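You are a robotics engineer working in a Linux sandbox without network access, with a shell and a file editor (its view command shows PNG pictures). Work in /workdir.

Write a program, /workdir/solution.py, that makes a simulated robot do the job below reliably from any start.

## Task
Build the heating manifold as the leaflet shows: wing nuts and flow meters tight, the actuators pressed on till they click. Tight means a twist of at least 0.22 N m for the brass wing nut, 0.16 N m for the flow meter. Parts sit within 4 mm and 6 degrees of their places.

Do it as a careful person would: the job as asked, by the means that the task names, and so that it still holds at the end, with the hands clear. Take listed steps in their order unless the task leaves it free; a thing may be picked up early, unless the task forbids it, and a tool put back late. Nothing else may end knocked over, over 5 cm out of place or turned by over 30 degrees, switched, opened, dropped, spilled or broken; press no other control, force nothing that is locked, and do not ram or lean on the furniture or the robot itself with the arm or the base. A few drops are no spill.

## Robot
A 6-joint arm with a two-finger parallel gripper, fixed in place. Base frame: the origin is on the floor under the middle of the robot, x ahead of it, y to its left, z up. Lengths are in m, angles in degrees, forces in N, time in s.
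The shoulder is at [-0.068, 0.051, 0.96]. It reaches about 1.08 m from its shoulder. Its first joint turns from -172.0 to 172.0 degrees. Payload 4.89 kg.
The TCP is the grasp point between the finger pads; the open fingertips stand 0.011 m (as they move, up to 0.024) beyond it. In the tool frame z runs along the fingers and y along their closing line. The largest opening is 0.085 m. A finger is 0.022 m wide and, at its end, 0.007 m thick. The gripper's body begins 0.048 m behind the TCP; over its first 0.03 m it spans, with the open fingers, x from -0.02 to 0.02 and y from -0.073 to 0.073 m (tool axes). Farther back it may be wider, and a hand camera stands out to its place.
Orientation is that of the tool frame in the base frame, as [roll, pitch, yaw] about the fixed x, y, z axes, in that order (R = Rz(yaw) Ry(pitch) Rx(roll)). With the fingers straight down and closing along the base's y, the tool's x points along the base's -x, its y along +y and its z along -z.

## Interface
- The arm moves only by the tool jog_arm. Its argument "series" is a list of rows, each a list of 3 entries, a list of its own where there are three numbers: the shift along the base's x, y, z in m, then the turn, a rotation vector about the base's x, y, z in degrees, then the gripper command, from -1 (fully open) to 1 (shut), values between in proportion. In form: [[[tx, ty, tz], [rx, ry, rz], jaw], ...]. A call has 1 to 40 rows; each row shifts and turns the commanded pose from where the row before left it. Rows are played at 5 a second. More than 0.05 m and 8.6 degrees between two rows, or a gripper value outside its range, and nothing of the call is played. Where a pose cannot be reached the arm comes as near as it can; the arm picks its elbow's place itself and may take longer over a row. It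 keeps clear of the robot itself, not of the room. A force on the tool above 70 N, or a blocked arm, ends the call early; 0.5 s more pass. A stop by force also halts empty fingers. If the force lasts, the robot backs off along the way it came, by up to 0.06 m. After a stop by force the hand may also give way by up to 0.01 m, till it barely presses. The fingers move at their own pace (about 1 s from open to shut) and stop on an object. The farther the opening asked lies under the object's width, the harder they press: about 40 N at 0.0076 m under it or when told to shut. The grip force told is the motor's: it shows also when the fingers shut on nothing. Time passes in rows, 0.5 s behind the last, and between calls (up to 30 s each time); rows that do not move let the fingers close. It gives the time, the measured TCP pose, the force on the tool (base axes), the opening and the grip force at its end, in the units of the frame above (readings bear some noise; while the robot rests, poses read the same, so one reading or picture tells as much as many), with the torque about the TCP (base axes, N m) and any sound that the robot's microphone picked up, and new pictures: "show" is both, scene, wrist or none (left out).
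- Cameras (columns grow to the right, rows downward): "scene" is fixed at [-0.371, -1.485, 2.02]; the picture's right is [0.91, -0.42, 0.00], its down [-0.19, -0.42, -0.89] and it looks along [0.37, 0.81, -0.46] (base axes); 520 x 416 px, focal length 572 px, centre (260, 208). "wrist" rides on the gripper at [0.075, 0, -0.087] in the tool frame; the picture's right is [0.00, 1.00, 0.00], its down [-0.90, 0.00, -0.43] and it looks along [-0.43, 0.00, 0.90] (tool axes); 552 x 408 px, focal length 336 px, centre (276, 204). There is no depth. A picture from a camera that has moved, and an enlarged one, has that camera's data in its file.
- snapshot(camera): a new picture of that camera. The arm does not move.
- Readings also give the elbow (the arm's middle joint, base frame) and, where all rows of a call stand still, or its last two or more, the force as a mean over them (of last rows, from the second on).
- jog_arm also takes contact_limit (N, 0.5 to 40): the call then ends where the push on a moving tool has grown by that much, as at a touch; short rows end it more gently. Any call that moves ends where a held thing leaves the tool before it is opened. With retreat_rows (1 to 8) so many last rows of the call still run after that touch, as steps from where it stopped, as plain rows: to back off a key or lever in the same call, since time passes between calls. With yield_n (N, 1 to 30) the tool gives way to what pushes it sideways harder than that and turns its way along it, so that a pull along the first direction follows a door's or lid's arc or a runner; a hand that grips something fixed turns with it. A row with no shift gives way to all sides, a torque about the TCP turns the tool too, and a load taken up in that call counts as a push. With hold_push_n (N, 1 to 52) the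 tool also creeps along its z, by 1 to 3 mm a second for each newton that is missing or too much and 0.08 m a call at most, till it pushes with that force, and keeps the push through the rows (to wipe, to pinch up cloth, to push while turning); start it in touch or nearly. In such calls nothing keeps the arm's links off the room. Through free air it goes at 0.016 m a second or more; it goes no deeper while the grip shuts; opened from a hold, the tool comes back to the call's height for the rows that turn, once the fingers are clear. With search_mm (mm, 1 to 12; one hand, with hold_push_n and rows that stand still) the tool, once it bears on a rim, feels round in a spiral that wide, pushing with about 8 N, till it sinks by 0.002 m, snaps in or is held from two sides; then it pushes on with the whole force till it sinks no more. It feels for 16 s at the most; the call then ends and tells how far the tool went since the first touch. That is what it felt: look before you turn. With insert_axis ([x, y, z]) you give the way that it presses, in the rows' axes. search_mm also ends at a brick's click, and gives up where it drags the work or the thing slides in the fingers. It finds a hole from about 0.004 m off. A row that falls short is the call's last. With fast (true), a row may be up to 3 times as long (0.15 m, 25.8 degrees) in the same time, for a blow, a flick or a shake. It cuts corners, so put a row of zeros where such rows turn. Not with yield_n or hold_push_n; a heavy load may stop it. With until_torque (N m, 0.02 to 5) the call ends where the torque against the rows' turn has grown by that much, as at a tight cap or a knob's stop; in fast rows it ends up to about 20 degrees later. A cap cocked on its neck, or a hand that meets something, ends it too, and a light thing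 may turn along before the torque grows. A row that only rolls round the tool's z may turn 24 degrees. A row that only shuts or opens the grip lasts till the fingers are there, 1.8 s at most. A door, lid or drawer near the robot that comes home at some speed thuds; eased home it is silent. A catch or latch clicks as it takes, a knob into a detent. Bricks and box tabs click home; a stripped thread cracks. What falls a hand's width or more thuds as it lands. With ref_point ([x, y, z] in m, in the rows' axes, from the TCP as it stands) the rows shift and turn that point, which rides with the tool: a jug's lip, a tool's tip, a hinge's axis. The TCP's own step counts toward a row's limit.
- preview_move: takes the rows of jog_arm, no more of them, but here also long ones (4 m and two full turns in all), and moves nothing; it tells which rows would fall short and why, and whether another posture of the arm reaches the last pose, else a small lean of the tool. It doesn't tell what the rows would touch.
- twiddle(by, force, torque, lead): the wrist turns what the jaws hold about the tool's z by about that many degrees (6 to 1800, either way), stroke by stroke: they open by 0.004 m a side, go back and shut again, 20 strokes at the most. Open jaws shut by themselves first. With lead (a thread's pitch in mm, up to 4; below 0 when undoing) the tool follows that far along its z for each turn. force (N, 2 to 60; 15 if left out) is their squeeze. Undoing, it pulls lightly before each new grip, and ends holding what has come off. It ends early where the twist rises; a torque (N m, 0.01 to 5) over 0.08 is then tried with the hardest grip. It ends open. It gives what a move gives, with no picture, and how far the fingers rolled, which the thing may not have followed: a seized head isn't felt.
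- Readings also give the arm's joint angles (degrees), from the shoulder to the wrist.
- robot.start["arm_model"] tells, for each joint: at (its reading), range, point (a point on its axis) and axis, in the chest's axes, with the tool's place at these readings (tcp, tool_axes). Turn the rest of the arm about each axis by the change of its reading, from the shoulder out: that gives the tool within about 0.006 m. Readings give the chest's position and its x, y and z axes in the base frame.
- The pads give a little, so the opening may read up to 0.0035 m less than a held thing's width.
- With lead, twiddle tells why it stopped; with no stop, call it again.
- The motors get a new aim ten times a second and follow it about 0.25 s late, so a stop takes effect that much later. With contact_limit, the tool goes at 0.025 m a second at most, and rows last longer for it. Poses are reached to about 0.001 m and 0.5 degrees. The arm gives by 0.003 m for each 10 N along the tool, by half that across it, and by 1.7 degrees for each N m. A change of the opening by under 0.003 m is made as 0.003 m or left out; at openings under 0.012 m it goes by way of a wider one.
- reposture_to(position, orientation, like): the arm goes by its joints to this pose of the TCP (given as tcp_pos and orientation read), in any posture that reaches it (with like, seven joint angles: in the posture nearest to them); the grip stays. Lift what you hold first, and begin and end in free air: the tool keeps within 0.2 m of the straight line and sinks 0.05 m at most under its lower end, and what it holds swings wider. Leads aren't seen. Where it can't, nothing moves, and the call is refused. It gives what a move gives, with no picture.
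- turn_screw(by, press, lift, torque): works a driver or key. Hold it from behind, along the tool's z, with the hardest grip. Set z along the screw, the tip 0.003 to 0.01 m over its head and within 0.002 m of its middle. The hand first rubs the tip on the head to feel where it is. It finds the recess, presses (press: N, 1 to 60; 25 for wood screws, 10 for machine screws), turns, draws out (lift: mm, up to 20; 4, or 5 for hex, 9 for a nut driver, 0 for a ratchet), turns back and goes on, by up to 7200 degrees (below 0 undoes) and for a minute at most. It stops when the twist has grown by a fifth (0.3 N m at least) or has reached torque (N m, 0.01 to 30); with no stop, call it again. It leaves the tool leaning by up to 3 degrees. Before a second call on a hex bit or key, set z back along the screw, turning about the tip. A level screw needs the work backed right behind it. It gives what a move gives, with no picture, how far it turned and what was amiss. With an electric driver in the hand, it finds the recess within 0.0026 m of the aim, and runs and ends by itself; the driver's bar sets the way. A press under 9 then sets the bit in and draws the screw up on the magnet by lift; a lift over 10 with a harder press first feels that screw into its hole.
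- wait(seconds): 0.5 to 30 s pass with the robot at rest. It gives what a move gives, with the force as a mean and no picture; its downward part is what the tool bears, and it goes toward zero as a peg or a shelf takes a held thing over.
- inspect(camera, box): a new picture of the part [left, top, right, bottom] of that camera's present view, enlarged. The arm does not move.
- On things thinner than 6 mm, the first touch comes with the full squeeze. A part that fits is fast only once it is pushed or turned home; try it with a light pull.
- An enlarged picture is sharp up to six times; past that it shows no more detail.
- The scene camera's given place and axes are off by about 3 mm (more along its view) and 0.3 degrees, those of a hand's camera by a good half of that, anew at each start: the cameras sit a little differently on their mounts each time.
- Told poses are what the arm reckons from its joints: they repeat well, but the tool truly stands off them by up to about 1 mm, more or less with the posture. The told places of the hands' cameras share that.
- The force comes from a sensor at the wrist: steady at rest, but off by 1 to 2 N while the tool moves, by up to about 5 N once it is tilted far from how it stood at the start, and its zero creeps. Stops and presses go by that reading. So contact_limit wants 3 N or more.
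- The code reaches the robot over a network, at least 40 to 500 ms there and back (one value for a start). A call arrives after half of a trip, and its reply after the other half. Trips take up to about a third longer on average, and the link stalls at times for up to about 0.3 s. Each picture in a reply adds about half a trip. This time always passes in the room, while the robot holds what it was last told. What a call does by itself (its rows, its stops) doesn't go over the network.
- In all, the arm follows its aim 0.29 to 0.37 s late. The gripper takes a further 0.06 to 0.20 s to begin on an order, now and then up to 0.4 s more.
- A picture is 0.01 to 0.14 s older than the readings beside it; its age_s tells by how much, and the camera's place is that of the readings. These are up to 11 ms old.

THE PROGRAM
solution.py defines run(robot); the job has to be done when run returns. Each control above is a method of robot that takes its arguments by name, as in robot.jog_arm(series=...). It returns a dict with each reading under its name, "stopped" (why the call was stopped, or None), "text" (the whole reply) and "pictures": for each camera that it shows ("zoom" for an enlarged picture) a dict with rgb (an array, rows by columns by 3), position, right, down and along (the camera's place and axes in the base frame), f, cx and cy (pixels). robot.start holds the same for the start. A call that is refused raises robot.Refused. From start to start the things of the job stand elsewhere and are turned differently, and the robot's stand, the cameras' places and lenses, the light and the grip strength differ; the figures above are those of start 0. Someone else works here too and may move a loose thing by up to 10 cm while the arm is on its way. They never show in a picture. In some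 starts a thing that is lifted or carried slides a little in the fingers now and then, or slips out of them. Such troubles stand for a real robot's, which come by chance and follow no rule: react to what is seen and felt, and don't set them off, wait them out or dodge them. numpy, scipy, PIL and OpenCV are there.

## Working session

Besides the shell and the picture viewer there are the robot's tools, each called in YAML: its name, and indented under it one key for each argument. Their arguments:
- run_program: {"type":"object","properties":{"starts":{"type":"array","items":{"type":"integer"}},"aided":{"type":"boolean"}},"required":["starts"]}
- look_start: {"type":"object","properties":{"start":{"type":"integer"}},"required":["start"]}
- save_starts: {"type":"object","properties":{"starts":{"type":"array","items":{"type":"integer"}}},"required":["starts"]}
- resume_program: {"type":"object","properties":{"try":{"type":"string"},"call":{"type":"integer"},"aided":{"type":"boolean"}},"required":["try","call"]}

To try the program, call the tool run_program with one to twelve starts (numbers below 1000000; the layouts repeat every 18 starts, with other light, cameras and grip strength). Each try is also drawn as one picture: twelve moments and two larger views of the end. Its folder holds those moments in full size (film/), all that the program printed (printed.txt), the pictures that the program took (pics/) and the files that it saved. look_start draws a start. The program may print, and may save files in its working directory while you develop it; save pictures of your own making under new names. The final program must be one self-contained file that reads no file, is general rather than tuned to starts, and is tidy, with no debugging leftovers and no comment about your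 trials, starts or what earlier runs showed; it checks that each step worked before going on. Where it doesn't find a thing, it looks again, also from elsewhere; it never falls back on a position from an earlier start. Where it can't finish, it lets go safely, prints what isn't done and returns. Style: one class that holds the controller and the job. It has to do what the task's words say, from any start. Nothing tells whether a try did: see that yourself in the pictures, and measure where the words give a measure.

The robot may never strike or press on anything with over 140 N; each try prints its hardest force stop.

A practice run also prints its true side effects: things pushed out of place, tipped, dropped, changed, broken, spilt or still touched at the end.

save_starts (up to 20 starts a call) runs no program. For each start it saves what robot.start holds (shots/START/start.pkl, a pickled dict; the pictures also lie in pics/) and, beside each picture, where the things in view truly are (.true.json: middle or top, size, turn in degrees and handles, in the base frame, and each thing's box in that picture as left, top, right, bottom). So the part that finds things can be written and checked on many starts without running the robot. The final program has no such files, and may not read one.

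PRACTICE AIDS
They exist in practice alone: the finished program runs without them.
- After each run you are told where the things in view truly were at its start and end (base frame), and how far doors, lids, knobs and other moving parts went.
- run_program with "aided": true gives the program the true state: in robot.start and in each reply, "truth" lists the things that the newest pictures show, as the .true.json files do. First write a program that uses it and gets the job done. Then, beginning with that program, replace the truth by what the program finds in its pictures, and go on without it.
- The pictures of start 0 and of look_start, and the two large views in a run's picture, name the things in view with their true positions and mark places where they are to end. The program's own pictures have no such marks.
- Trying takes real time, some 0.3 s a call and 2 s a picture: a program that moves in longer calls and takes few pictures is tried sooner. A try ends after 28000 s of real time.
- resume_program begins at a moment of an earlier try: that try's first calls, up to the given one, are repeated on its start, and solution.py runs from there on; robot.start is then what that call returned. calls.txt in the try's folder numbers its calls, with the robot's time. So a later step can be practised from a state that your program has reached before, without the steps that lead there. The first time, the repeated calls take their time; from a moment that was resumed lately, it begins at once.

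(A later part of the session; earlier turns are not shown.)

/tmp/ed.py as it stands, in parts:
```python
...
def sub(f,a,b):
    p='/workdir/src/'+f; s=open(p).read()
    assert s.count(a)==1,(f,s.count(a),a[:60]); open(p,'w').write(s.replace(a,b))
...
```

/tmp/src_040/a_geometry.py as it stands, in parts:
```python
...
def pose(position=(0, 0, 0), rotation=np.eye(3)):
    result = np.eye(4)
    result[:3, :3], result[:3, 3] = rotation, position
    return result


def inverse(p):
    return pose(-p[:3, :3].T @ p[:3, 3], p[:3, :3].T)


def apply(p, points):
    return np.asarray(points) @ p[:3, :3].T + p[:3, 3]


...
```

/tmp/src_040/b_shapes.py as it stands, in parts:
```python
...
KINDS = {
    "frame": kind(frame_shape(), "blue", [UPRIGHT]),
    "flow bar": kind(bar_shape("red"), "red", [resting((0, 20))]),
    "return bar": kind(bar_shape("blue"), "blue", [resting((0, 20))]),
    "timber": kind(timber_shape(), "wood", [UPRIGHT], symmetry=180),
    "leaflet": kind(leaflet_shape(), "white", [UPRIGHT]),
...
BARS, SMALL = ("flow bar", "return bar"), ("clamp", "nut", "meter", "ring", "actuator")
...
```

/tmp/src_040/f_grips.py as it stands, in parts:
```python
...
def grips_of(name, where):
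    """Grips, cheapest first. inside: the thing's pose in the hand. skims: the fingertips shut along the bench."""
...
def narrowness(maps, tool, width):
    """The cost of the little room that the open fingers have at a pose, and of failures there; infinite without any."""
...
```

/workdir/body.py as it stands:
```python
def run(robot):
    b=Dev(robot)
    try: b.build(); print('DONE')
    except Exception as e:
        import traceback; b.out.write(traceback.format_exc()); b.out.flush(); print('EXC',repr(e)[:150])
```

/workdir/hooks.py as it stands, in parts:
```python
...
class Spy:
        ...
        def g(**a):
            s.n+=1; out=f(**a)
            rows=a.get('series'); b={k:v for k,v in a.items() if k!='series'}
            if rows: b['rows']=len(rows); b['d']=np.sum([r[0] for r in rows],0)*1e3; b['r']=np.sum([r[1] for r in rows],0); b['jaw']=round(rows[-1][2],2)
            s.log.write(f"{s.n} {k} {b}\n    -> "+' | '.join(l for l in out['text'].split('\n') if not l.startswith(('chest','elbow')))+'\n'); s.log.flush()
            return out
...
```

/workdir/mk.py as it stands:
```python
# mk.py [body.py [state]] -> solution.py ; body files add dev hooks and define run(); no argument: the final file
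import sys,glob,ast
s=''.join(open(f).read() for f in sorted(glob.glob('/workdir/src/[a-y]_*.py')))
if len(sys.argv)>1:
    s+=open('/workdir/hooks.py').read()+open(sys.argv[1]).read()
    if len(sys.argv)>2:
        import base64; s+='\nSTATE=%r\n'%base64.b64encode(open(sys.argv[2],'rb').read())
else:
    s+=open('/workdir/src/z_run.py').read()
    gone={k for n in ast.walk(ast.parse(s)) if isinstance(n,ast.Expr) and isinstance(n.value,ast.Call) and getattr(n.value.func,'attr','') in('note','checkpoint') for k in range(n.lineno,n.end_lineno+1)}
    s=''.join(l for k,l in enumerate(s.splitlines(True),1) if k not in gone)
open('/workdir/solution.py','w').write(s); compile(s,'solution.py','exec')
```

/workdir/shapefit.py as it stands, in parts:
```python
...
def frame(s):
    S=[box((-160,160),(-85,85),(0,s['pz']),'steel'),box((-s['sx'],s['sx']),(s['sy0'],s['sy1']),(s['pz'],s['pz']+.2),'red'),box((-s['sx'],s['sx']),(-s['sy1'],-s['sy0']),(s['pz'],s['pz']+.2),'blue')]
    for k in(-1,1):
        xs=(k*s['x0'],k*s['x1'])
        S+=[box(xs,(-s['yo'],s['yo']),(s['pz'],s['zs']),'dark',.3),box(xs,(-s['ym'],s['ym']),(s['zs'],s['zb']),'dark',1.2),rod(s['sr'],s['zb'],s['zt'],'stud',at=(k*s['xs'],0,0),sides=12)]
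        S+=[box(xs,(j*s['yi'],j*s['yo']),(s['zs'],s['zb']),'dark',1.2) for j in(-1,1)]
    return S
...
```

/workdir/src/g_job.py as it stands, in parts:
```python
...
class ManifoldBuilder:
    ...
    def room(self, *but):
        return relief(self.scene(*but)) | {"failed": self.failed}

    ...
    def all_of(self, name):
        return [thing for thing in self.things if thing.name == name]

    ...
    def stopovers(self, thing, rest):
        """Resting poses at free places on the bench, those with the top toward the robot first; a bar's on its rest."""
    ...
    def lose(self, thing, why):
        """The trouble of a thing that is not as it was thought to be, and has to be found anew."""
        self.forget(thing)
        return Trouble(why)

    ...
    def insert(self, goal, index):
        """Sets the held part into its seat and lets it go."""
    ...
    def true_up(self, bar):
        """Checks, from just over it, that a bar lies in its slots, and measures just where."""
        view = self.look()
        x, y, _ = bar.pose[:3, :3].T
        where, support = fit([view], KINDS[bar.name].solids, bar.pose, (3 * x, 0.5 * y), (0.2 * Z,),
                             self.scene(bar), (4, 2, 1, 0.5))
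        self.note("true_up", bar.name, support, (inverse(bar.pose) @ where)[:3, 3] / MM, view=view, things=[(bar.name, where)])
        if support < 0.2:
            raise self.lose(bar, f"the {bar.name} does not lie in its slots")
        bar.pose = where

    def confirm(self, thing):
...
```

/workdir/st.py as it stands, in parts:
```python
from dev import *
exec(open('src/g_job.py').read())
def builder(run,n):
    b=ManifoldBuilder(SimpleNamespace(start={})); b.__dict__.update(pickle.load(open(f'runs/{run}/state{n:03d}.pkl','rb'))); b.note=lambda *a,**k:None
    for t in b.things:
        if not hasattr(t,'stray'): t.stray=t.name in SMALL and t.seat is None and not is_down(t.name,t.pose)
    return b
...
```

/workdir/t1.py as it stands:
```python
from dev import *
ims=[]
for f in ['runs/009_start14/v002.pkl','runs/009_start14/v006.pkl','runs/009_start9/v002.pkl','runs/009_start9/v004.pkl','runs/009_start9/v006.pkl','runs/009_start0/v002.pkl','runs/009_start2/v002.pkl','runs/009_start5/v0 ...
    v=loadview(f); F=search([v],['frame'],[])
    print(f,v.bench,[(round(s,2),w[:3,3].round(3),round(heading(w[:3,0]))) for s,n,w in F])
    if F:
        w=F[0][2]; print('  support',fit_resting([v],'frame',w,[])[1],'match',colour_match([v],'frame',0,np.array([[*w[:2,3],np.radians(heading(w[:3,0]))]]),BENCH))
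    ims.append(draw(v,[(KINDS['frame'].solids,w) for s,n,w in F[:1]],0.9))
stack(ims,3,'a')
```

```bash
cd /workdir && cat src/f_grips.py
```

```text
# ---------------------------------------------------------------------- grips

def hold(point, across, width, depths, cost=0.0):
    """A way to pinch a thing: where, along which of its axes (None: any across z), how wide and how deep."""
    return SimpleNamespace(point=np.array(point) * MM, across=across, width=width * MM,
                           depths=np.array(depths) * MM, cost=cost)


AWKWARD = 9.0
BAR_HOLDS = [hold((-12, 0, 18), Y, 36, (12,)), hold((0, 0, 18), Z, 36, (12,), AWKWARD)]
HOLDS = {
    "flow bar": BAR_HOLDS,
    "return bar": BAR_HOLDS,
    "clamp": [hold((0, y, 15), spin(Y, roll) @ X, width, (8, 4.5, 2), abs(y) / 30 + AWKWARD * (roll != 0))
              for y in (0, -30, 30, -56, 56) for roll, width in ((0, 19.4), (-20, 21.6), (20, 21.6), (90, 10))],
    "nut": [hold((0, 0, 17), X, 38.3, (11, 6.5, 5)), hold((0, 0, 14.5), X, 38.3, (4,), 1.5),
            *(hold(spin(Z, roll) @ (0, -4.8, 16), spin(Z, roll) @ X, 37, (3.6, 3), 2.0)
              for roll in (-NUT_ROLL, NUT_ROLL)),
            *(hold((4.2 * k, 0, 11.1), unit(np.array([0.749 * k, 0, 0.663])), 33.5, (6.5, 5), AWKWARD) for k in SIDES)],
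    "meter": [hold((0, 0, 16), None, 25.4, (9, 5.5)), hold((0, 0, 40), None, 15, (6, 4), AWKWARD),
              hold((0, 0, 32), Z, 64, (4, 1.5), AWKWARD)],
    "ring": [hold((0, 0, 7.5), None, 28.8, (5.5, 3.5)), hold((0, 0, 7.5), Z, 15, (9,), 1.0)],
    "actuator": [hold((0, 0, 33), None, 42.9, (12, 7)), hold((0, 0, 28), Z, 56, (10, 6), 3.0)],
}
WIDE_OPEN, SLACK, APPROACH = 85 * MM, 11 * MM, 60 * MM
NARROWNESS = {8: 0.0, 4: 0.3, 2: 1.2}
CHANCE = np.random.default_rng(0)


def closing_lines(where, how, steepest):
    """The directions, near enough to level, along which the fingers may close."""
    axis = where[:3, 2]
    if how.across is not None:
        lines = [where[:3, :3] @ how.across]
    elif abs(axis[2]) > 0.7:
        lines = [unit(np.cross(toward(a), axis)) for a in range(0, 180, 15)]
    else:
        lines = [spin(axis, roll) @ unit(np.cross(axis, Z)) for roll in (0, -10, 10, -20, 20, -30, 30)]
    return [k * line for line in lines if abs(line[2]) < steepest for k in SIDES]


def grips_of(name, where):
    """Grips, cheapest first. inside: the thing's pose in the hand. skims: the fingertips shut along the bench."""
    grips, steepest = [], 0.72 if name in BARS else 0.52
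    for how in HOLDS[name]:
        point = apply(where, how.point)
        for y, lean in itertools.product(closing_lines(where, how, steepest), np.arange(-60, 61, 7.5)):
            z = spin(y, lean) @ unit(y * y[2] - Z)
            axes = np.c_[np.cross(y, z), y, z]
            tilt, (x_up, y_up, z_up) = angle(z, -Z), axes[2]
            for depth, aside in itertools.product(how.depths, np.array((0, 3, 6, 8) if lean else (0,)) * MM):
                room = (point[2] - BENCH + z_up * depth - abs(x_up) * (11 * MM - aside)
                        - abs(y_up) * (how.width / 2 + 12.5 * MM))
                if tilt < MOST_LEAN and room > -0.3 * MM:
                    tool = pose(point + axes @ (np.sign(x_up) * aside, 0, depth - tip_reach(how.width)), axes)
                    skims = room < 1 * MM
                    cost = (how.cost + (tilt / 45) ** 2 + 3 * abs(y_up) + (aside / (7 * MM)) ** 2
                            + 1 - depth / how.depths[0] + skims)
                    grips.append(SimpleNamespace(tool=tool, inside=inverse(tool) @ where, width=how.width,
                                                 pinch=how.point, skims=skims, rough=False, cost=cost))
    return sorted(grips, key=lambda grip: grip.cost)


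def hand_axes(bearing, lean, sway):
    return Rotation.from_euler("ZXY", (bearing, 180 + sway, lean), degrees=True).as_matrix()


def rough_grip(points, where, bearing, lean, sway, aside, depth):
    """A grip on a thing's points, so far aside of and past their middle. The squarer it pinches, the less it costs."""
    centre, axes = points.mean(0), hand_axes(bearing, lean, sway)
    local = (points - centre) @ axes
    inward = np.minimum(11 * MM - np.abs(local[:, 0] - aside), depth - local[:, 2])
    pinched = local[inward > 2.5 * MM]
    width = np.ptp(local[inward > -2 * MM, 1]) if len(pinched) > 11 else 0
    if not 8 * MM < width < WIDE_OPEN - SLACK:
        return None
    a, b = (pinched[k * pinched[:, 1] > (k * pinched[:, 1]).max() - 1 * MM].mean(0) for k in SIDES)
    tool = pose(centre + axes @ (aside, (a + b)[1] / 2, depth - tip_reach(width)), axes)
    flaws = (lean / 45, sway / 20, angle(b - a + 1e-9, Y) / 20, (width - np.ptp(pinched[:, 1])) / (3 * MM),
             np.hypot(aside, depth - 6 * MM) / (15 * MM), ((a + b)[0] / 2 - aside) / (8 * MM),
             max(0, 7 - (depth - (a + b)[2] / 2) / MM) / 4)
    return SimpleNamespace(tool=tool, inside=inverse(tool) @ where, width=width, skims=False, rough=True,
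                           cost=np.sum(np.square(flaws)))


def evolved(rated, span, failed):
    """The clear options that rated makes of ever better random trials within a span, the cheapest first.

    A trial begins with the hand's bearing, lean and sway. An option has a tool pose, a cost and the room that it lacks.
    """
    trials, best = CHANCE.uniform(-span, span, (6000, len(span))), {}
    for spread in 0.25 * 0.8 ** np.arange(13):
        for trial, option in ((trial, rated(trial)) for trial in trials):
            if option:
                option.trial = trial
                option.cost += failures(failed, option.tool) + 4 * (option.lack > 0) + np.sqrt(option.lack / MM)
                niche = (trial[0] % 360 // 30, trial[1] // 25, trial[2] // 15)
                best[niche] = min(best.get(niche, option), option, key=lambda rival: rival.cost)
        options = sorted(best.values(), key=lambda option: option.cost)
        trials = np.reshape([option.trial for option in options[:25] * 40], (-1, len(span)))
        trials += CHANCE.normal(size=trials.shape) * spread * np.minimum(span, 72)
    return [option for option in options if not option.lack and angle(option.tool[:3, 2], -Z) < MOST_LEAN]


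def can_enter(tool):
    return all(joints_of(withdrawn(tool, out)) is not None for out in (0, APPROACH))


def lack_of_room(room, opening, tool, *shifts):
    """The room that the hand's points lack in all: at a pose, on their way out of it and along the shifts."""
    lack = 0.0
    for points, margin in zip(hand_points(round(opening / MM)), (1 * MM, 3 * MM)):
        points, shares = apply(tool, points), (np.arange(len(points))[:, None] * 0.618) % 1
        ways = [0, -tool[:3, 2] * APPROACH * shares ** 2, *(shift * shares for shift in shifts)]
        lack += np.maximum(margin - room(np.vstack([points + way for way in ways])), 0).sum()
    return lack


def rough_grips(name, where, scene, failed):
    """Grips that get hold of a thing somehow, straight along the fingers, however it is hemmed in."""
    def rated(trial):
        grip = rough_grip(points, where, *trial)
        if not grip or not can_enter(grip.tool):
            return None
        drawn_out = np.vstack([points[::8] - grip.tool[:3, 2] * out * MM for out in (12, 24, 36, 48)])
        grip.cost += 20 * np.mean(room(drawn_out) < 0)
        grip.lack = lack_of_room(room, grip.width + SLACK, grip.tool)
        return grip

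    points = apply(where, skin(KINDS[name].solids, 2.5 * MM))
    room = clearances(scene, points.mean(0))
    return evolved(rated, np.array([180, 60, 30, 25 * MM, 18 * MM]), failed)


def rakes(name, where, scene, failed):
    """Ways to set the shut fingertips on or behind a thing, each with the shift that draws it more into the open."""
    def crowding(shift):
        return np.mean(room(dome + shift) < 2 * MM) + np.mean(room(points[::4] + shift / 2 + Z * 2 * MM) < 0)

    def rated(trial):
        axes, shift = hand_axes(*trial[:3]), np.r_[trial[5:], 0]
        tool = pose(centre + np.r_[trial[3:5], 0] - axes[:, 2] * tip_reach(0), axes)
        track = (apply(tool, tips) + errors[:, None, None] + shift * np.linspace(0, 1, 6)[:, None, None]).reshape(-1, 3)
        lifts = (BENCH + top[tuple(cells_of(track).T)] - track[:, 2] - 1 * MM).reshape(len(errors), 6, -1).max(2)
        ahead = np.maximum.accumulate(lifts, axis=1).min(0)
        level = max(lifts[:, 0].mean(), ahead[-1] - 6 * MM)
        hooked, pressed = ramp(ahead - level, 1 * MM, 5 * MM).mean(), ramp(ahead[0] - level, -2.5 * MM, -1 * MM)
        gain = crowded - crowding(shift * max(hooked, 0.7 * pressed))
        start, end = shifted(tool, Z * level), shifted(tool, Z * level + shift)
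        if level < -6 * MM or gain < 0.004 or not (can_enter(start) and can_enter(end)):
            return None
        cost = (angle(axes[:, 2], -Z) / 45) ** 2 + np.sum((shift / (45 * MM)) ** 2) - 3 * np.log(gain / 0.2)
        lack = lack_of_room(room, 0, shifted(start, sink), shift) + lack_of_room(room, 0, shifted(end, sink)) / 2
        return SimpleNamespace(tool=start, shift=shift, cost=cost, lack=lack, grip=None)

    points, top = apply(where, thing_points(name)), relief([(KINDS[name].solids, where)])[2]
    centre, fingers = points.mean(0), hand_points(0)[0]
    room, tips = clearances(scene, centre), fingers[fingers[:, 2] > tip_reach(0) - 8 * MM]
    errors = np.array([toward(bearing) * 4 * MM for bearing in range(0, 360, 90)])
    dome = centre + np.c_[CHANCE.normal(size=(1500, 2)), np.abs(CHANCE.normal(size=1500))] * 38 * MM
    crowded, sink = crowding(np.zeros(3)), -Z * 6 * MM
    return evolved(rated, np.array([180, 50, 50, *[30 * MM] * 4]), failed)


def way_out(maps, tool, opening, load):
    """The nearest pose, a little up and aside, from which a load can be lifted straight."""
    poses = (shifted(tool, toward(bearing) * distance + Z * 4 * MM)
             for distance in np.arange(0, 40, 3) * MM for bearing in range(0, 360, 30))
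    return next((out for out in poses if passable(maps, [out], opening, load, 2)), shifted(tool, Z * 4 * MM))


def backed(tool, distance):
    """The pose so far out of a grip: as near to straight up as the flat pads allow."""
    return shifted(tool, unit(Z - tool[2, 1] * tool[:3, 1]) * distance)


def withdrawn(tool, distance):
    """The pose so far out of a grip, along the fingers."""
    return shifted(tool, -tool[:3, 2] * distance)


def failures(failed, tool):
    """The cost of the earlier failures at about a pose."""
    return 4 * sum(gap_between(tool, other) < 10 * MM and angle_between(tool, other) < 12
                   for other in failed)


def narrowness(maps, tool, width):
    """The cost of the little room that the open fingers have at a pose, and of failures there; infinite without any."""
    if joints_of(tool) is None or joints_of(backed(tool, APPROACH)) is None:
        return np.inf
    if not is_clear(maps, tool, width + SLACK) or not is_clear(maps, backed(tool, 30 * MM), width + SLACK):
        return np.inf
    room = next(cost for margin, cost in NARROWNESS.items() if is_clear(maps, tool, width + SLACK, margin))
    return room + failures(maps.get("failed", ()), tool)


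def best_move(maps, grips, goals, most_lean=MOST_LEAN, most_cost=np.inf, enough=0.0):
    """The cheapest of the grips that takes a thing and leaves it at one of the goals, which all stand alike; or None.

    At the goal the hand should lean little and the camera should look down.
    """
    best = SimpleNamespace(cost=most_cost, grip=None, goal=None)
    for grip in grips if goals else ():
        if grip.cost >= best.cost or (best.grip and best.cost < enough):
            break
        end = goals[0] @ inverse(grip.inside)
        lean = angle(end[:3, 2], -Z)
        cost = grip.cost + (lean / 45) ** 2 + 3 * max(0, 0.7 - end[2, :3] @ unit(MOUNT[:3, 3]))
        if lean > most_lean or cost >= best.cost:
            continue
        fingers, body = (apply(end, points)[:, 2].min() - BENCH for points in hand_points(round(grip.width / MM)))
        if fingers < -0.5 * MM or body < 8 * MM:
            continue
        if grip.rough and not is_clear(maps, withdrawn(grip.tool, APPROACH), grip.width + SLACK):
            continue
        cost += 0 if grip.rough else narrowness(maps, grip.tool, grip.width)
        for goal in goals:
            if cost >= best.cost:
                break
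            total = cost + narrowness(maps, goal @ inverse(grip.inside), grip.width)
            if total < best.cost:
                best = SimpleNamespace(cost=total, grip=grip, goal=goal, drops=False)
    return best if best.grip else None


def tipping(name, rest, degrees):
    """The change that tips a resting thing about its x axis, over the edge that it then stands on."""
    up, corners, turn = rest[2, :3], KINDS[name].corners, spin(X, degrees)
    corners = corners[corners[:, 2] >= 0]
    edge = corners[np.argmin(corners @ turn.T @ up)]
    return pose(edge - up * (edge @ up - (corners @ up).min()), turn) @ pose(-edge)


def likeliest_offset(taps, sunk):
    """Where a hole most likely lies from its expected place, given the taps so far and which of them sank in."""
    grid = np.array([(x, y, 0) for x, y in itertools.product(np.arange(-5, 5.1, 0.4), repeat=2)]) * MM
    chance = np.exp(-0.5 * np.sum(grid ** 2, axis=1) / (1.6 * MM) ** 2)
    chance *= np.prod(np.where(cdist(grid, flat(taps)) < 1.2 * MM, np.where(sunk, 300, 0.1), 1), axis=1)
    return grid[np.argmax(ramp(-cdist(grid, grid), -1.5 * MM, -0.5 * MM) @ chance)]


def from_above(position, roll):
    """The tool pose that points straight down, with the arm's last joint at that angle."""
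    reach = position - SHOULDER
    pan = heading(reach) - np.degrees(np.arcsin(OFFSET / np.hypot(*reach[:2])))
    return pose(position, spin(Z, pan + 180 - roll) @ np.diag([1, -1, -1]))


def roll_window(maps, position, opening):
    """The first and the last angle of the longest clear turn of a hand that points straight down."""
    rolls = range(-160, 161, 10)
    runs = itertools.groupby(rolls, lambda roll: is_clear(maps, from_above(position, roll), opening))
    longest = max((list(run) for clear, run in runs if clear), key=len, default=[0])
    return longest[0], longest[-1]


def depth_in(area, places):
    """How far the places lie inside a convex area."""
    return -(places[:, :2] @ area[:, :2].T + area[:, 2]).max(1)


def waypoints(area, start, goal):
    """Places well inside an area that lie about as far from the robot as two others."""
    steps = np.arange(-0.4, 0.41, 0.05)
    places = (start + goal) / 2 + np.array(list(itertools.product(steps, steps, [0])))
    ends, reach = (np.linalg.norm(flat(some - SHOULDER), axis=1) for some in ([start, goal], places))
    return places[(depth_in(area, places) > 0.04) & (reach > min(ends.min(), 0.45)) & (reach < max(ends.max(), 0.88))]


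def free_spots(maps, area, near, count=5):
    """Places within an area of the bench, well in reach and not far from another place, that have the most room."""
    step = 4
    room = cv2.distanceTransform((maps[2][::step, ::step] < 1 * MM).astype(np.uint8), cv2.DIST_L2, 5) * step * CELL
    places = (np.indices(room.shape).reshape(2, -1).T * step + 0.5 - CELLS / 2) * CELL
    inside = depth_in(area, places)
    worth = np.minimum(np.minimum(room.ravel(), 0.1), inside + 0.05) - 0.06 * np.linalg.norm(places - near[:2], axis=1)
    worth -= 0.5 * np.maximum(np.abs(np.linalg.norm(places - SHOULDER[:2], axis=1) - 0.68) - 0.1, 0)
    worth[(inside < 0) | (room.ravel() < 0.03)] = -1
    spots = []
    while len(spots) < count and worth.max() > -0.05:
        spots.append(np.r_[places[np.argmax(worth)], BENCH])
        worth[np.linalg.norm(places - spots[-1][:2], axis=1) < 0.05] = -1
    return spots
```

```bash
cd /workdir && python3 - <<'EOF'
import sys; sys.path.insert(0,'/tmp')
from ed import *
sub('g_job.py','''        if support < 0.2:
            raise self.lose(bar, f"the {bar.name} does not lie in its slots")
        bar.pose = where
''','''        if support < 0.08:
            raise self.lose(bar, f"the {bar.name} does not lie in its slots")
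        if support > 0.3:
            bar.pose = where
''')
EOF
grep -h "true_up" runs/*/notes.txt | awk '{print $0}' | sed 's/.*true_up/true_up/' | awk '{print $4}' | sort -n | head -20; cat res.sh; cat /tmp/t1.py; cat st.py; ls runs/044_start48 | head -30
```

```text
0.00
0.17
0.18
0.20
0.23
0.27
0.29
0.29
0.39
0.41
0.42
0.43
0.47
0.48
0.48
0.48
0.48
0.49
0.49
0.50
# res.sh RUN state name : build a resume program that installs one part
(cat body4.py; echo "WHAT='$3'") > /tmp/body5.py; python3 mk.py /tmp/body5.py runs/$1/state$2.pkl
import sys,time; sys.path.insert(0,'/workdir')
from st import *
for run,n,name in [a.split(':') for a in sys.argv[1:]]:
    b=builder(run,int(n)); t0=time.time(); b.held=None
    print(run,n,[((apply(inverse(b.frame.pose),middle_of(name,t.pose))*1e3).round(),round(angle(t.pose[:3,2],Z))) for t in b.loose([name])])
    idx=next(i for i in range(4) if not b.seated(name,i))
    try: print('   ',show(b,*b.plan(name,idx)),'%.0fs'%(time.time()-t0))
    except Trouble as e: print('   ',e,'%.0fs'%(time.time()-t0))
from dev import *
exec(open('src/g_job.py').read())
def builder(run,n):
    b=ManifoldBuilder(SimpleNamespace(start={})); b.__dict__.update(pickle.load(open(f'runs/{run}/state{n:03d}.pkl','rb'))); b.note=lambda *a,**k:None
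    for t in b.things:
        if not hasattr(t,'stray'): t.stray=t.name in SMALL and t.seat is None and not is_down(t.name,t.pose)
    return b
def show(b,t,m,final):
    if not m.grip: return 'RAKE %.1f'%m.cost
    g=m.grip; F=inverse(b.frame.pose); T=F@g.tool; E=m.goal@inverse(g.inside)
    return '%s %s w%.0f cost%.1f/%.1f lean%.0f->%.0f tip%s y%s goal tilt %.0f'%(t.name,'final' if final else 'ROUGH' if g.rough else 'drop' if m.drops else 'stop',g.width*1e3,g.cost,m.cost,angle(g.tool[:3,2],-Z),angle(E[:3,2],-Z),(apply(T,Z*tip_reach(g.width))*1e3).round(),T[:3,1].round(2),angle(m.goal[:3,2],Z))
b040.png
b067.png
b074.png
b081.png
calls.txt
film
film.png
log.txt
notes.txt
o064.png
pics
printed.txt
solution.py
state064.pkl
state071.pkl
state078.pkl
state085.pkl
v040.pkl
v042.pkl
v044.pkl
v046.pkl
v048.pkl
v050.pkl
v052.pkl
v054.pkl
v056.pkl
v058.pkl
v060.pkl
v062.pkl
v064.pkl
```

```bash
cd /workdir && export OMP_NUM_THREADS=1 OPENBLAS_NUM_THREADS=1 && cat > /tmp/t20.py <<'EOF'
import sys,time; sys.path.insert(0,'/workdir')
from st import *
b=builder('044_start48',64); b.held=None
F=inverse(b.frame.pose)
for t in b.things:
    if t.name in BARS or t.name in('timber','holder','carton'): print(t.name,(apply(F,t.pose[:3,3])*1e3).round(),(F@t.pose)[:3,:3].round(2).tolist(),t.seat,t.stray)
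fb=b.all_of('flow bar')[0]; rb=b.all_of('return bar')[0]
for t in (fb,rb):
    maps=b.room(t); gs=grips_of(t.name,t.pose)
    print(t.name,len(gs),sum(narrowness(maps,g.tool,g.width)<np.inf for g in gs))
    rest = max(KINDS[t.name].rests, key=lambda rest: -abs(rest[2, 2] - t.pose[2, 2]))
    st=b.stopovers(t,rest); print(' stops',[(apply(F,s[:3,3])*1e3).round().tolist() for s in st])
EOF
timeout 300 python3 /tmp/t20.py; cat runs/044_start48/notes.txt | cut -c1-250 | tail -30
```

```text
return bar [  16. -163.   19.] [[0.99, -0.12, 0.0], [0.12, 0.99, 0.0], [0.0, 0.0, 1.0]] None False
timber [  21. -197.   -1.] [[0.99, -0.15, 0.0], [0.15, 0.99, 0.0], [0.0, 0.0, 1.0]] None False
carton [512. 282.  -1.] [[-0.99, 0.13, 0.0], [-0.13, -0.99, 0.0], [0.0, 0.0, 1.0]] None False
holder [-334.   -4.   -1.] [[-1.0, -0.01, 0.0], [0.01, -1.0, 0.0], [0.0, 0.0, 1.0]] None False
flow bar [  16. -101.   19.] [[1.0, -0.09, 0.04], [0.1, 0.78, -0.61], [0.02, 0.61, 0.79]] None True
flow bar 114 0
 stops [[27.0, -235.0, 19.0], [27.0, -235.0, 19.0]]
return bar 130 0
 stops [[27.0, -235.0, 19.0], [27.0, -235.0, 19.0], [15.0, -158.0, 19.0], [15.0, -158.0, 19.0]]
stock actuator 0.51 0.7348975 | stock ring 0.72 1.0 | stock meter 0.80 0.95506185 | stock meter 0.38 0.74501425 | stock nut 0.60 0.82254684 | 54 t126 seat? flow bar 0 0.01 0.20860143 [-1.5  1.5  0. ]
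54 t126 stray? flow bar 0.66 [552.3 348.4 775.4]
stock return bar 0.66 1.0 | stock actuator 0.41 0.8677909 | stock ring 0.49 1.0 | stock meter 0.50 0.9438109 | stock nut 0.71 0.80413526 | stock clamp 0.53 0.9212139 | 64 t151 found flow bar 0.33 [255.3 487.5]
64 t151 STRAY flow bar 0.68 38 [  -0.1 -115.    34.5]
64 t151 TROUBLE no flow bar can be taken
67 t160 base 0.80 [-0.   0.2 -0. ] 0.02
stock return bar 0.85 1.0 | stock actuator 0.62 0.8299268 | stock nut 0.58 0.8179976 | stock flow bar 0.76 0.95191544 | 71 t167 TROUBLE no flow bar can be taken
74 t172 base 0.79 [ 0.  -0.2 -0. ] 0.00
stock return bar 0.80 1.0 | stock actuator 0.51 0.79112357 | stock nut 0.59 0.7691753 | stock nut 0.56 0.7845323 | stock clamp 0.54 0.9997818 | stock clamp 0.64 0.9981463 | stock flow bar 0.80 0.96944606 | 78 t180 TROUBLE no flow bar can be taken
81 t185 base 0.80 [-0.2  0.1 -0. ] 0.01
stock nut 0.65 0.785335 | stock nut 0.49 0.7597748 | stock clamp 0.61 0.9999504 | stock clamp 0.67 1.0 | 85 t193 TROUBLE no flow bar can be taken
Traceback (most recent call last):
  File "solution.py", line 2352, in run
    b.persist([name],functools.partial(b.install,name,index)); print("DONE")
    ~~~~~~~~~^^^^^^^^^^^^^^^^^^^^^^^^^^^^^^^^^^^^^^^^^^^^^^^^
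  File "solution.py", line 2251, in persist
    action()
    ~~~~~~^^
  File "solution.py", line 2198, in install
    thing, move, final = self.plan(name, index)
                         ~~~~~~~~~^^^^^^^^^^^^^
  File "solution.py", line 1791, in plan
    return *self.plan_rescue(name, things), False
            ~~~~~~~~~~~~~~~~^^^^^^^^^^^^^^
  File "solution.py", line 1801, in plan_rescue
    return min(options, key=lambda option: option[1].cost) if options else self.plan_room(name, things)
                                                                           ~~~~~~~~~~~~~~^^^^^^^^^^^^^^
  File "solution.py", line 1828, in plan_room
    raise Trouble(f"no {name} can be taken")
<run_path>.Trouble: no flow bar can be taken
```

View /workdir/runs/044_start48/film.png

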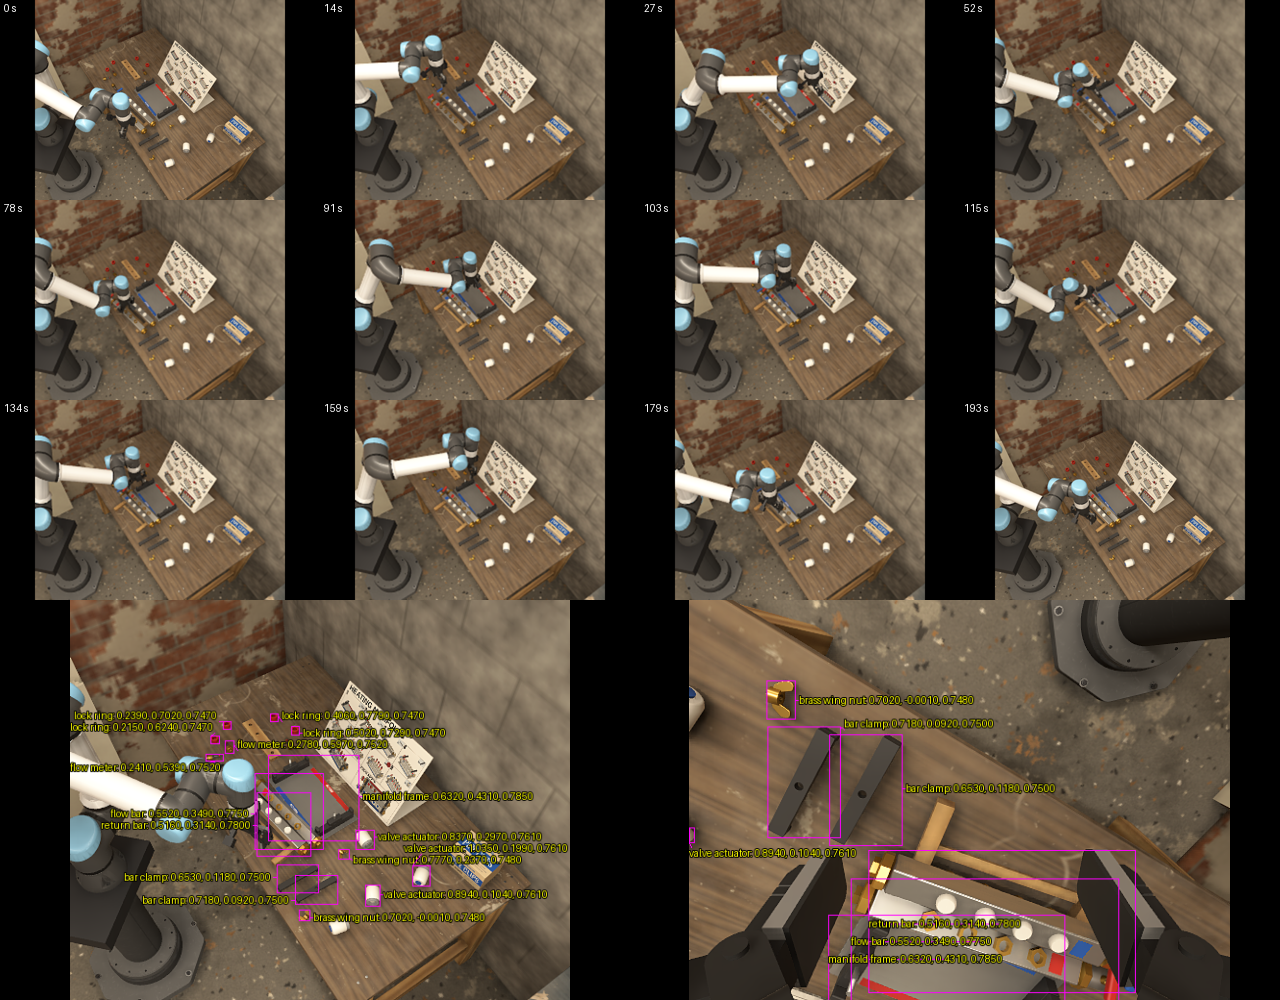

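```bash
cd /workdir && sh res.sh 043_start44 104 "return bar" && ls runs/043_start44/state* && tail -5 runs/043_start44/calls.txt | cut -c1-200; cat body4.py
```

```text
runs/043_start44/state030.pkl
runs/043_start44/state037.pkl
runs/043_start44/state070.pkl
runs/043_start44/state097.pkl
runs/043_start44/state104.pkl
runs/043_start44/state132.pkl
128 274.1 s jog_arm
129 275.5 s jog_arm
130 276.7 s jog_arm
131 278.1 s jog_arm
132 279.1 s jog_arm
def run(robot):
    b=Dev(robot)
    try:
        name,index=next((n,i) for n,i in b.open_seats() if n==WHAT)
        if b.held or b.missing([name]): b.free_hand(); place=flat(b.tool[:3,3])+Z*(BENCH+20*MM); b.find_manifold(); b.review([name],place)
        b.persist([name],functools.partial(b.install,name,index)); print("DONE")
    except Exception as e:
        import traceback; b.out.write(traceback.format_exc()); b.out.flush(); print('EXC',repr(e)[:150])
```

resume_program:
  try: "043_start44"
  call: 104
  aided: true

```text
start 44: the program ran to its end; ended at 273 s after 22 calls; force stops 0; side effects: none; picture: runs/045_start44/film.png
truly, at the start (base frame, m): manifold frame middle [0.576, 0.576, 0.785], turned -45.0 degrees; flow bar middle [0.434, 0.408, 0.78], turned -47.0 degrees; return bar middle [0.491, 0.461, 0.78], turned -47.0 degrees; bar clamp middle [0.62, 0.174, 0.75], turned -137.0 degrees; bar clamp middle [0.753, 0.19, 0.75], turned 152.0 degrees; lock ring middle [0.268, 0.602, 0.747], turned 150.0 degrees; lock ring middle [0.294, 0.731, 0.747], turned 84.0 degrees; lock ring middle [0.313, 0.665, 0.747], turned -159.0 degrees; lock ring middle [0.275, 0.806, 0.747], turned -128.0 degrees; brass wing nut middle [0.649, 0.264, 0.748], turned 88.0 degrees; brass wing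 nut middle [0.745, 0.293, 0.748], turned 101.0 degrees; flow meter middle [0.362, 0.691, 0.752], turned -52.0 degrees; valve actuator middle [0.777, 0.371, 0.761], turned 66.0 degrees; flow meter middle [0.365, 0.746, 0.751], turned -145.0 degrees; valve actuator middle [0.893, 0.433, 0.761], turned 73.0 degrees; valve actuator middle [0.794, 0.475, 0.761], turned -175.0 degrees
truly, at the end (base frame, m): manifold frame middle [0.577, 0.577, 0.785], turned -45.0 degrees; flow bar middle [0.597, 0.62, 0.794], turned -45.0 degrees; return bar middle [0.533, 0.557, 0.794], turned -45.0 degrees; bar clamp middle [0.62, 0.174, 0.75], turned -137.0 degrees; bar clamp middle [0.753, 0.19, 0.75], turned 152.0 degrees; lock ring middle [0.268, 0.602, 0.747], turned 150.0 degrees; lock ring middle [0.294, 0.731, 0.747], turned 84.0 degrees; lock ring middle [0.313, 0.665, 0.747], turned -159.0 degrees; lock ring middle [0.275, 0.806, 0.747], turned -128.0 degrees; brass wing nut middle [0.649, 0.264, 0.748], turned 88.0 degrees; brass wing nut middle [0.745, 0.293, 0.748], turned 101.0 degrees; flow meter middle [0.362, 0.691, 0.752], turned -52.0 degrees; valve actuator middle [0.777, 0.371, 0.761], turned 66.0 degrees; flow meter middle [0.365, 0.746, 0.751], turned -145.0 degrees; valve actuator middle [0.893, 0.433, 0.761], turned 73.0 degrees; flow meter middle [0.197, 0.878, 0.752], turned 79.0 degrees
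DONE
```

```bash
cd /workdir && cut -c1-220 runs/045_start44/notes.txt | tail -12; sh res.sh 043_start45 066 "return bar"
```

```text
107 t230 base 0.69 [ 0.6 -0.6 -0. ] 0.00
      truth-est frame [0.4 0.6 0.6]
stock actuator 0.73 0.8454857 | stock ring 0.78 1.0 | stock ring 0.79 1.0 | stock ring 0.66 1.0 | stock nut 0.59 0.80945665 | stock meter 0.60 0.91246474 | stock nut 0.60 0.9289453 | stock meter 0.59 0.8649431 | 111 t237
stock actuator 0.39 0.7507977 | stock ring 0.63 1.0 | stock ring 0.64 0.9997772 | stock meter 0.32 0.6860585 | 121 t258 found meter 0.49 [362.1 690.4]
125 t271 found meter 0.58 [362.2 689.5]
125 t271 seat? return bar 0 0.71 0.9997033 [-0.1 -0.3  0. ]
126 t272 true_up return bar 0.64 [-0.2  0.   0. ]
      truth-est return bar [-0.1  0.8 -0.3]
```

resume_program:
  try: "043_start45"
  call: 66
  aided: true

```text
start 45: the program ran to its end; ended at 244 s after 41 calls; force stops 0; side effects: none; picture: runs/046_start45/film.png
truly, at the start (base frame, m): manifold frame middle [0.521, 0.589, 0.785], turned -49.0 degrees; flow bar middle [0.353, 0.434, 0.78], turned -45.0 degrees; return bar middle [0.408, 0.489, 0.78], turned -45.0 degrees; bar clamp middle [0.701, 0.295, 0.75], turned 1.0 degrees; bar clamp middle [0.534, 0.262, 0.75], turned -74.0 degrees; lock ring middle [0.197, 0.608, 0.747], turned 59.0 degrees; lock ring middle [0.129, 0.618, 0.747], turned 40.0 degrees; lock ring middle [0.093, 0.706, 0.747], turned -154.0 degrees; lock ring middle [0.394, 0.831, 0.747], turned -46.0 degrees; brass wing nut middle [0.759, 0.203, 0.748], turned 0.0 degrees; brass wing nut middle [0.876, 0.533, 0.748], turned -157.0 degrees; flow meter middle [0.301, 0.98, 0.752], turned -32.0 degrees; valve actuator middle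 [0.698, 0.093, 0.761], turned -129.0 degrees; flow meter middle [0.295, 0.679, 0.752], turned -163.0 degrees; valve actuator middle [0.764, 0.576, 0.761], turned 111.0 degrees; valve actuator middle [0.615, 0.357, 0.761], turned 133.0 degrees
truly, at the end (base frame, m): manifold frame middle [0.521, 0.588, 0.785], turned -49.0 degrees; flow bar middle [0.544, 0.63, 0.794], turned -49.0 degrees; return bar middle [0.476, 0.572, 0.794], turned -49.0 degrees; bar clamp middle [0.701, 0.295, 0.75], turned 1.0 degrees; bar clamp middle [0.534, 0.262, 0.75], turned -74.0 degrees; lock ring middle [0.197, 0.608, 0.747], turned 59.0 degrees; lock ring middle [0.129, 0.618, 0.747], turned 40.0 degrees; lock ring middle [0.093, 0.706, 0.747], turned -154.0 degrees; brass wing nut middle [0.759, 0.203, 0.748], turned 0.0 degrees; brass wing nut middle [0.876, 0.533, 0.748], turned -157.0 degrees; valve actuator middle [0.698, 0.093, 0.761], turned -129.0 degrees; flow meter middle [0.232, 0.769, 0.752], turned 157.0 degrees; valve actuator middle [0.764, 0.576, 0.761], turned 111.0 degrees; flow meter middle [0.189, 0.714, 0.752], turned 22.0 degrees; valve actuator middle [0.615, 0.357, 0.761], turned 133.0 degrees; flow meter middle [0.294, 0.773, 0.754], turned -113.0 degrees
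DONE
```

```bash
cd /workdir && ls runs | tail -4 && cut -c1-220 runs/046_start45/notes.txt | tail -25; grep -n "support < 0.08" src/g_job.py
```

```text
043_start49
044_start48
045_start44
046_start45
69 t161 base 0.49 [ 0.5 -0.2 -0. ] 0.05
      truth-est frame [-0.2 -0.1 -0. ]
stock actuator 0.66 0.8085178 | stock actuator 0.44 0.9275183 | stock ring 0.64 1.0 | stock meter 0.44 0.8147732 | stock meter 0.00 0.032786883 | stock ring 0.75 1.0 | 73 t168 found return bar 0.53 [446.4 534.7]
73 t168 found meter 0.61 [232.9 769.7]
73 t168 found meter 0.28 [423.8 302.9]
73 t168 found meter 0.28 [543.8 405.2]
73 t168 found meter 0.26 [356.9 627.5]
stock ring 0.66 1.0 | 83 t190 found return bar 0.43 [298.9 822.1]
83 t190 seat? return bar 0 0.02 0.10688686 [ 0.4 -0.4  0. ]
83 t190 stray? return bar 0.62 [442.6 531.9 777.3]
stock actuator 0.34 0.70957077 | stock ring 0.70 1.0 | stock ring 0.54 0.9997098 | stock meter 0.42 0.69354475 | stock clamp 0.47 0.9677841 | stock ring 0.36 0.98790663 | 93 t215 found return bar 0.44 [446.7 534. ]
93 t215 STRAY return bar 0.69 19 [ -9.5 -96.4  36.5]
      truth-est return bar [-0.6  0.2 -0.1]
93 t215 plan return bar 0 return bar final 19 1.16
97 t225 taken return bar 0.35 [-0.   0.3  0. ]
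      truth-est return bar [-0.4  0.4 -0.2]
101 t232 inhand return bar 0.34 [-0.1 -0.5 -0. ]
      truth-est return bar [-0.4  0.3  0. ]
101 t232 base 0.48 [-0.6  0.4 -0. ] -0.04
      truth-est frame [-0.7  0.2 -0. ]
0.3,0.1:-0.8 104 t240 in return bar
107 t244 true_up return bar 0.55 [0.8 0.1 0. ]
      truth-est return bar [-0.6  1.  -0.9]
691:        if support < 0.08:
```

```bash
cd /workdir && python3 mk.py && awk 'length>120' solution.py | wc -l && wc -l solution.py && python3 -c "import ast;ast.parse(open('solution.py').read())" && grep -n "note\|checkpoint\|truth\|open(" solution.py | head; python3 -m pyflakes solution.py 2>&1 | head; cp solution.py /tmp/final_047.py; rm -rf /tmp/src_047; cp -r src /tmp/src_047; head -30 solution.py; tail -12 solution.py
```

```text
0
2269 solution.py
python3.13: No module named pyflakes
"""Builds the heating manifold of the leaflet with one arm and its wrist camera.

Every part is a set of coloured convex solids. The same shapes are fitted to the
pictures and used to plan grips that keep the hand clear of everything else.
Poses are 4 x 4 matrices in metres; the shapes are written in millimetres.
"""
import collections
import contextlib
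import functools
import itertools
from types import SimpleNamespace

import cv2
import numpy as np
from scipy.ndimage import map_coordinates, maximum_filter1d
from scipy.sparse.csgraph import shortest_path
from scipy.spatial import ConvexHull
from scipy.spatial.distance import cdist
from scipy.spatial.transform import Rotation

MM = 0.001
X, Y, Z = np.eye(3)
BENCH = 0.74


# ------------------------------------------------------------------- geometry

def unit(v):
    return v / np.linalg.norm(v, axis=-1, keepdims=True)

        for retreat in (self.free_hand, self.free_hand, self.set_down_here, lambda: self.back_off(0.15)):
            with contextlib.suppress(Trouble):
                retreat()
        print(f"Stopped: {trouble}. Not done:", ", ".join(f"{name} {index + 1}" for name, index in self.open_seats()))


def run(robot):
    builder = ManifoldBuilder(robot)
    try:
        builder.build()
    except Exception as trouble:
        builder.give_up(trouble)
```

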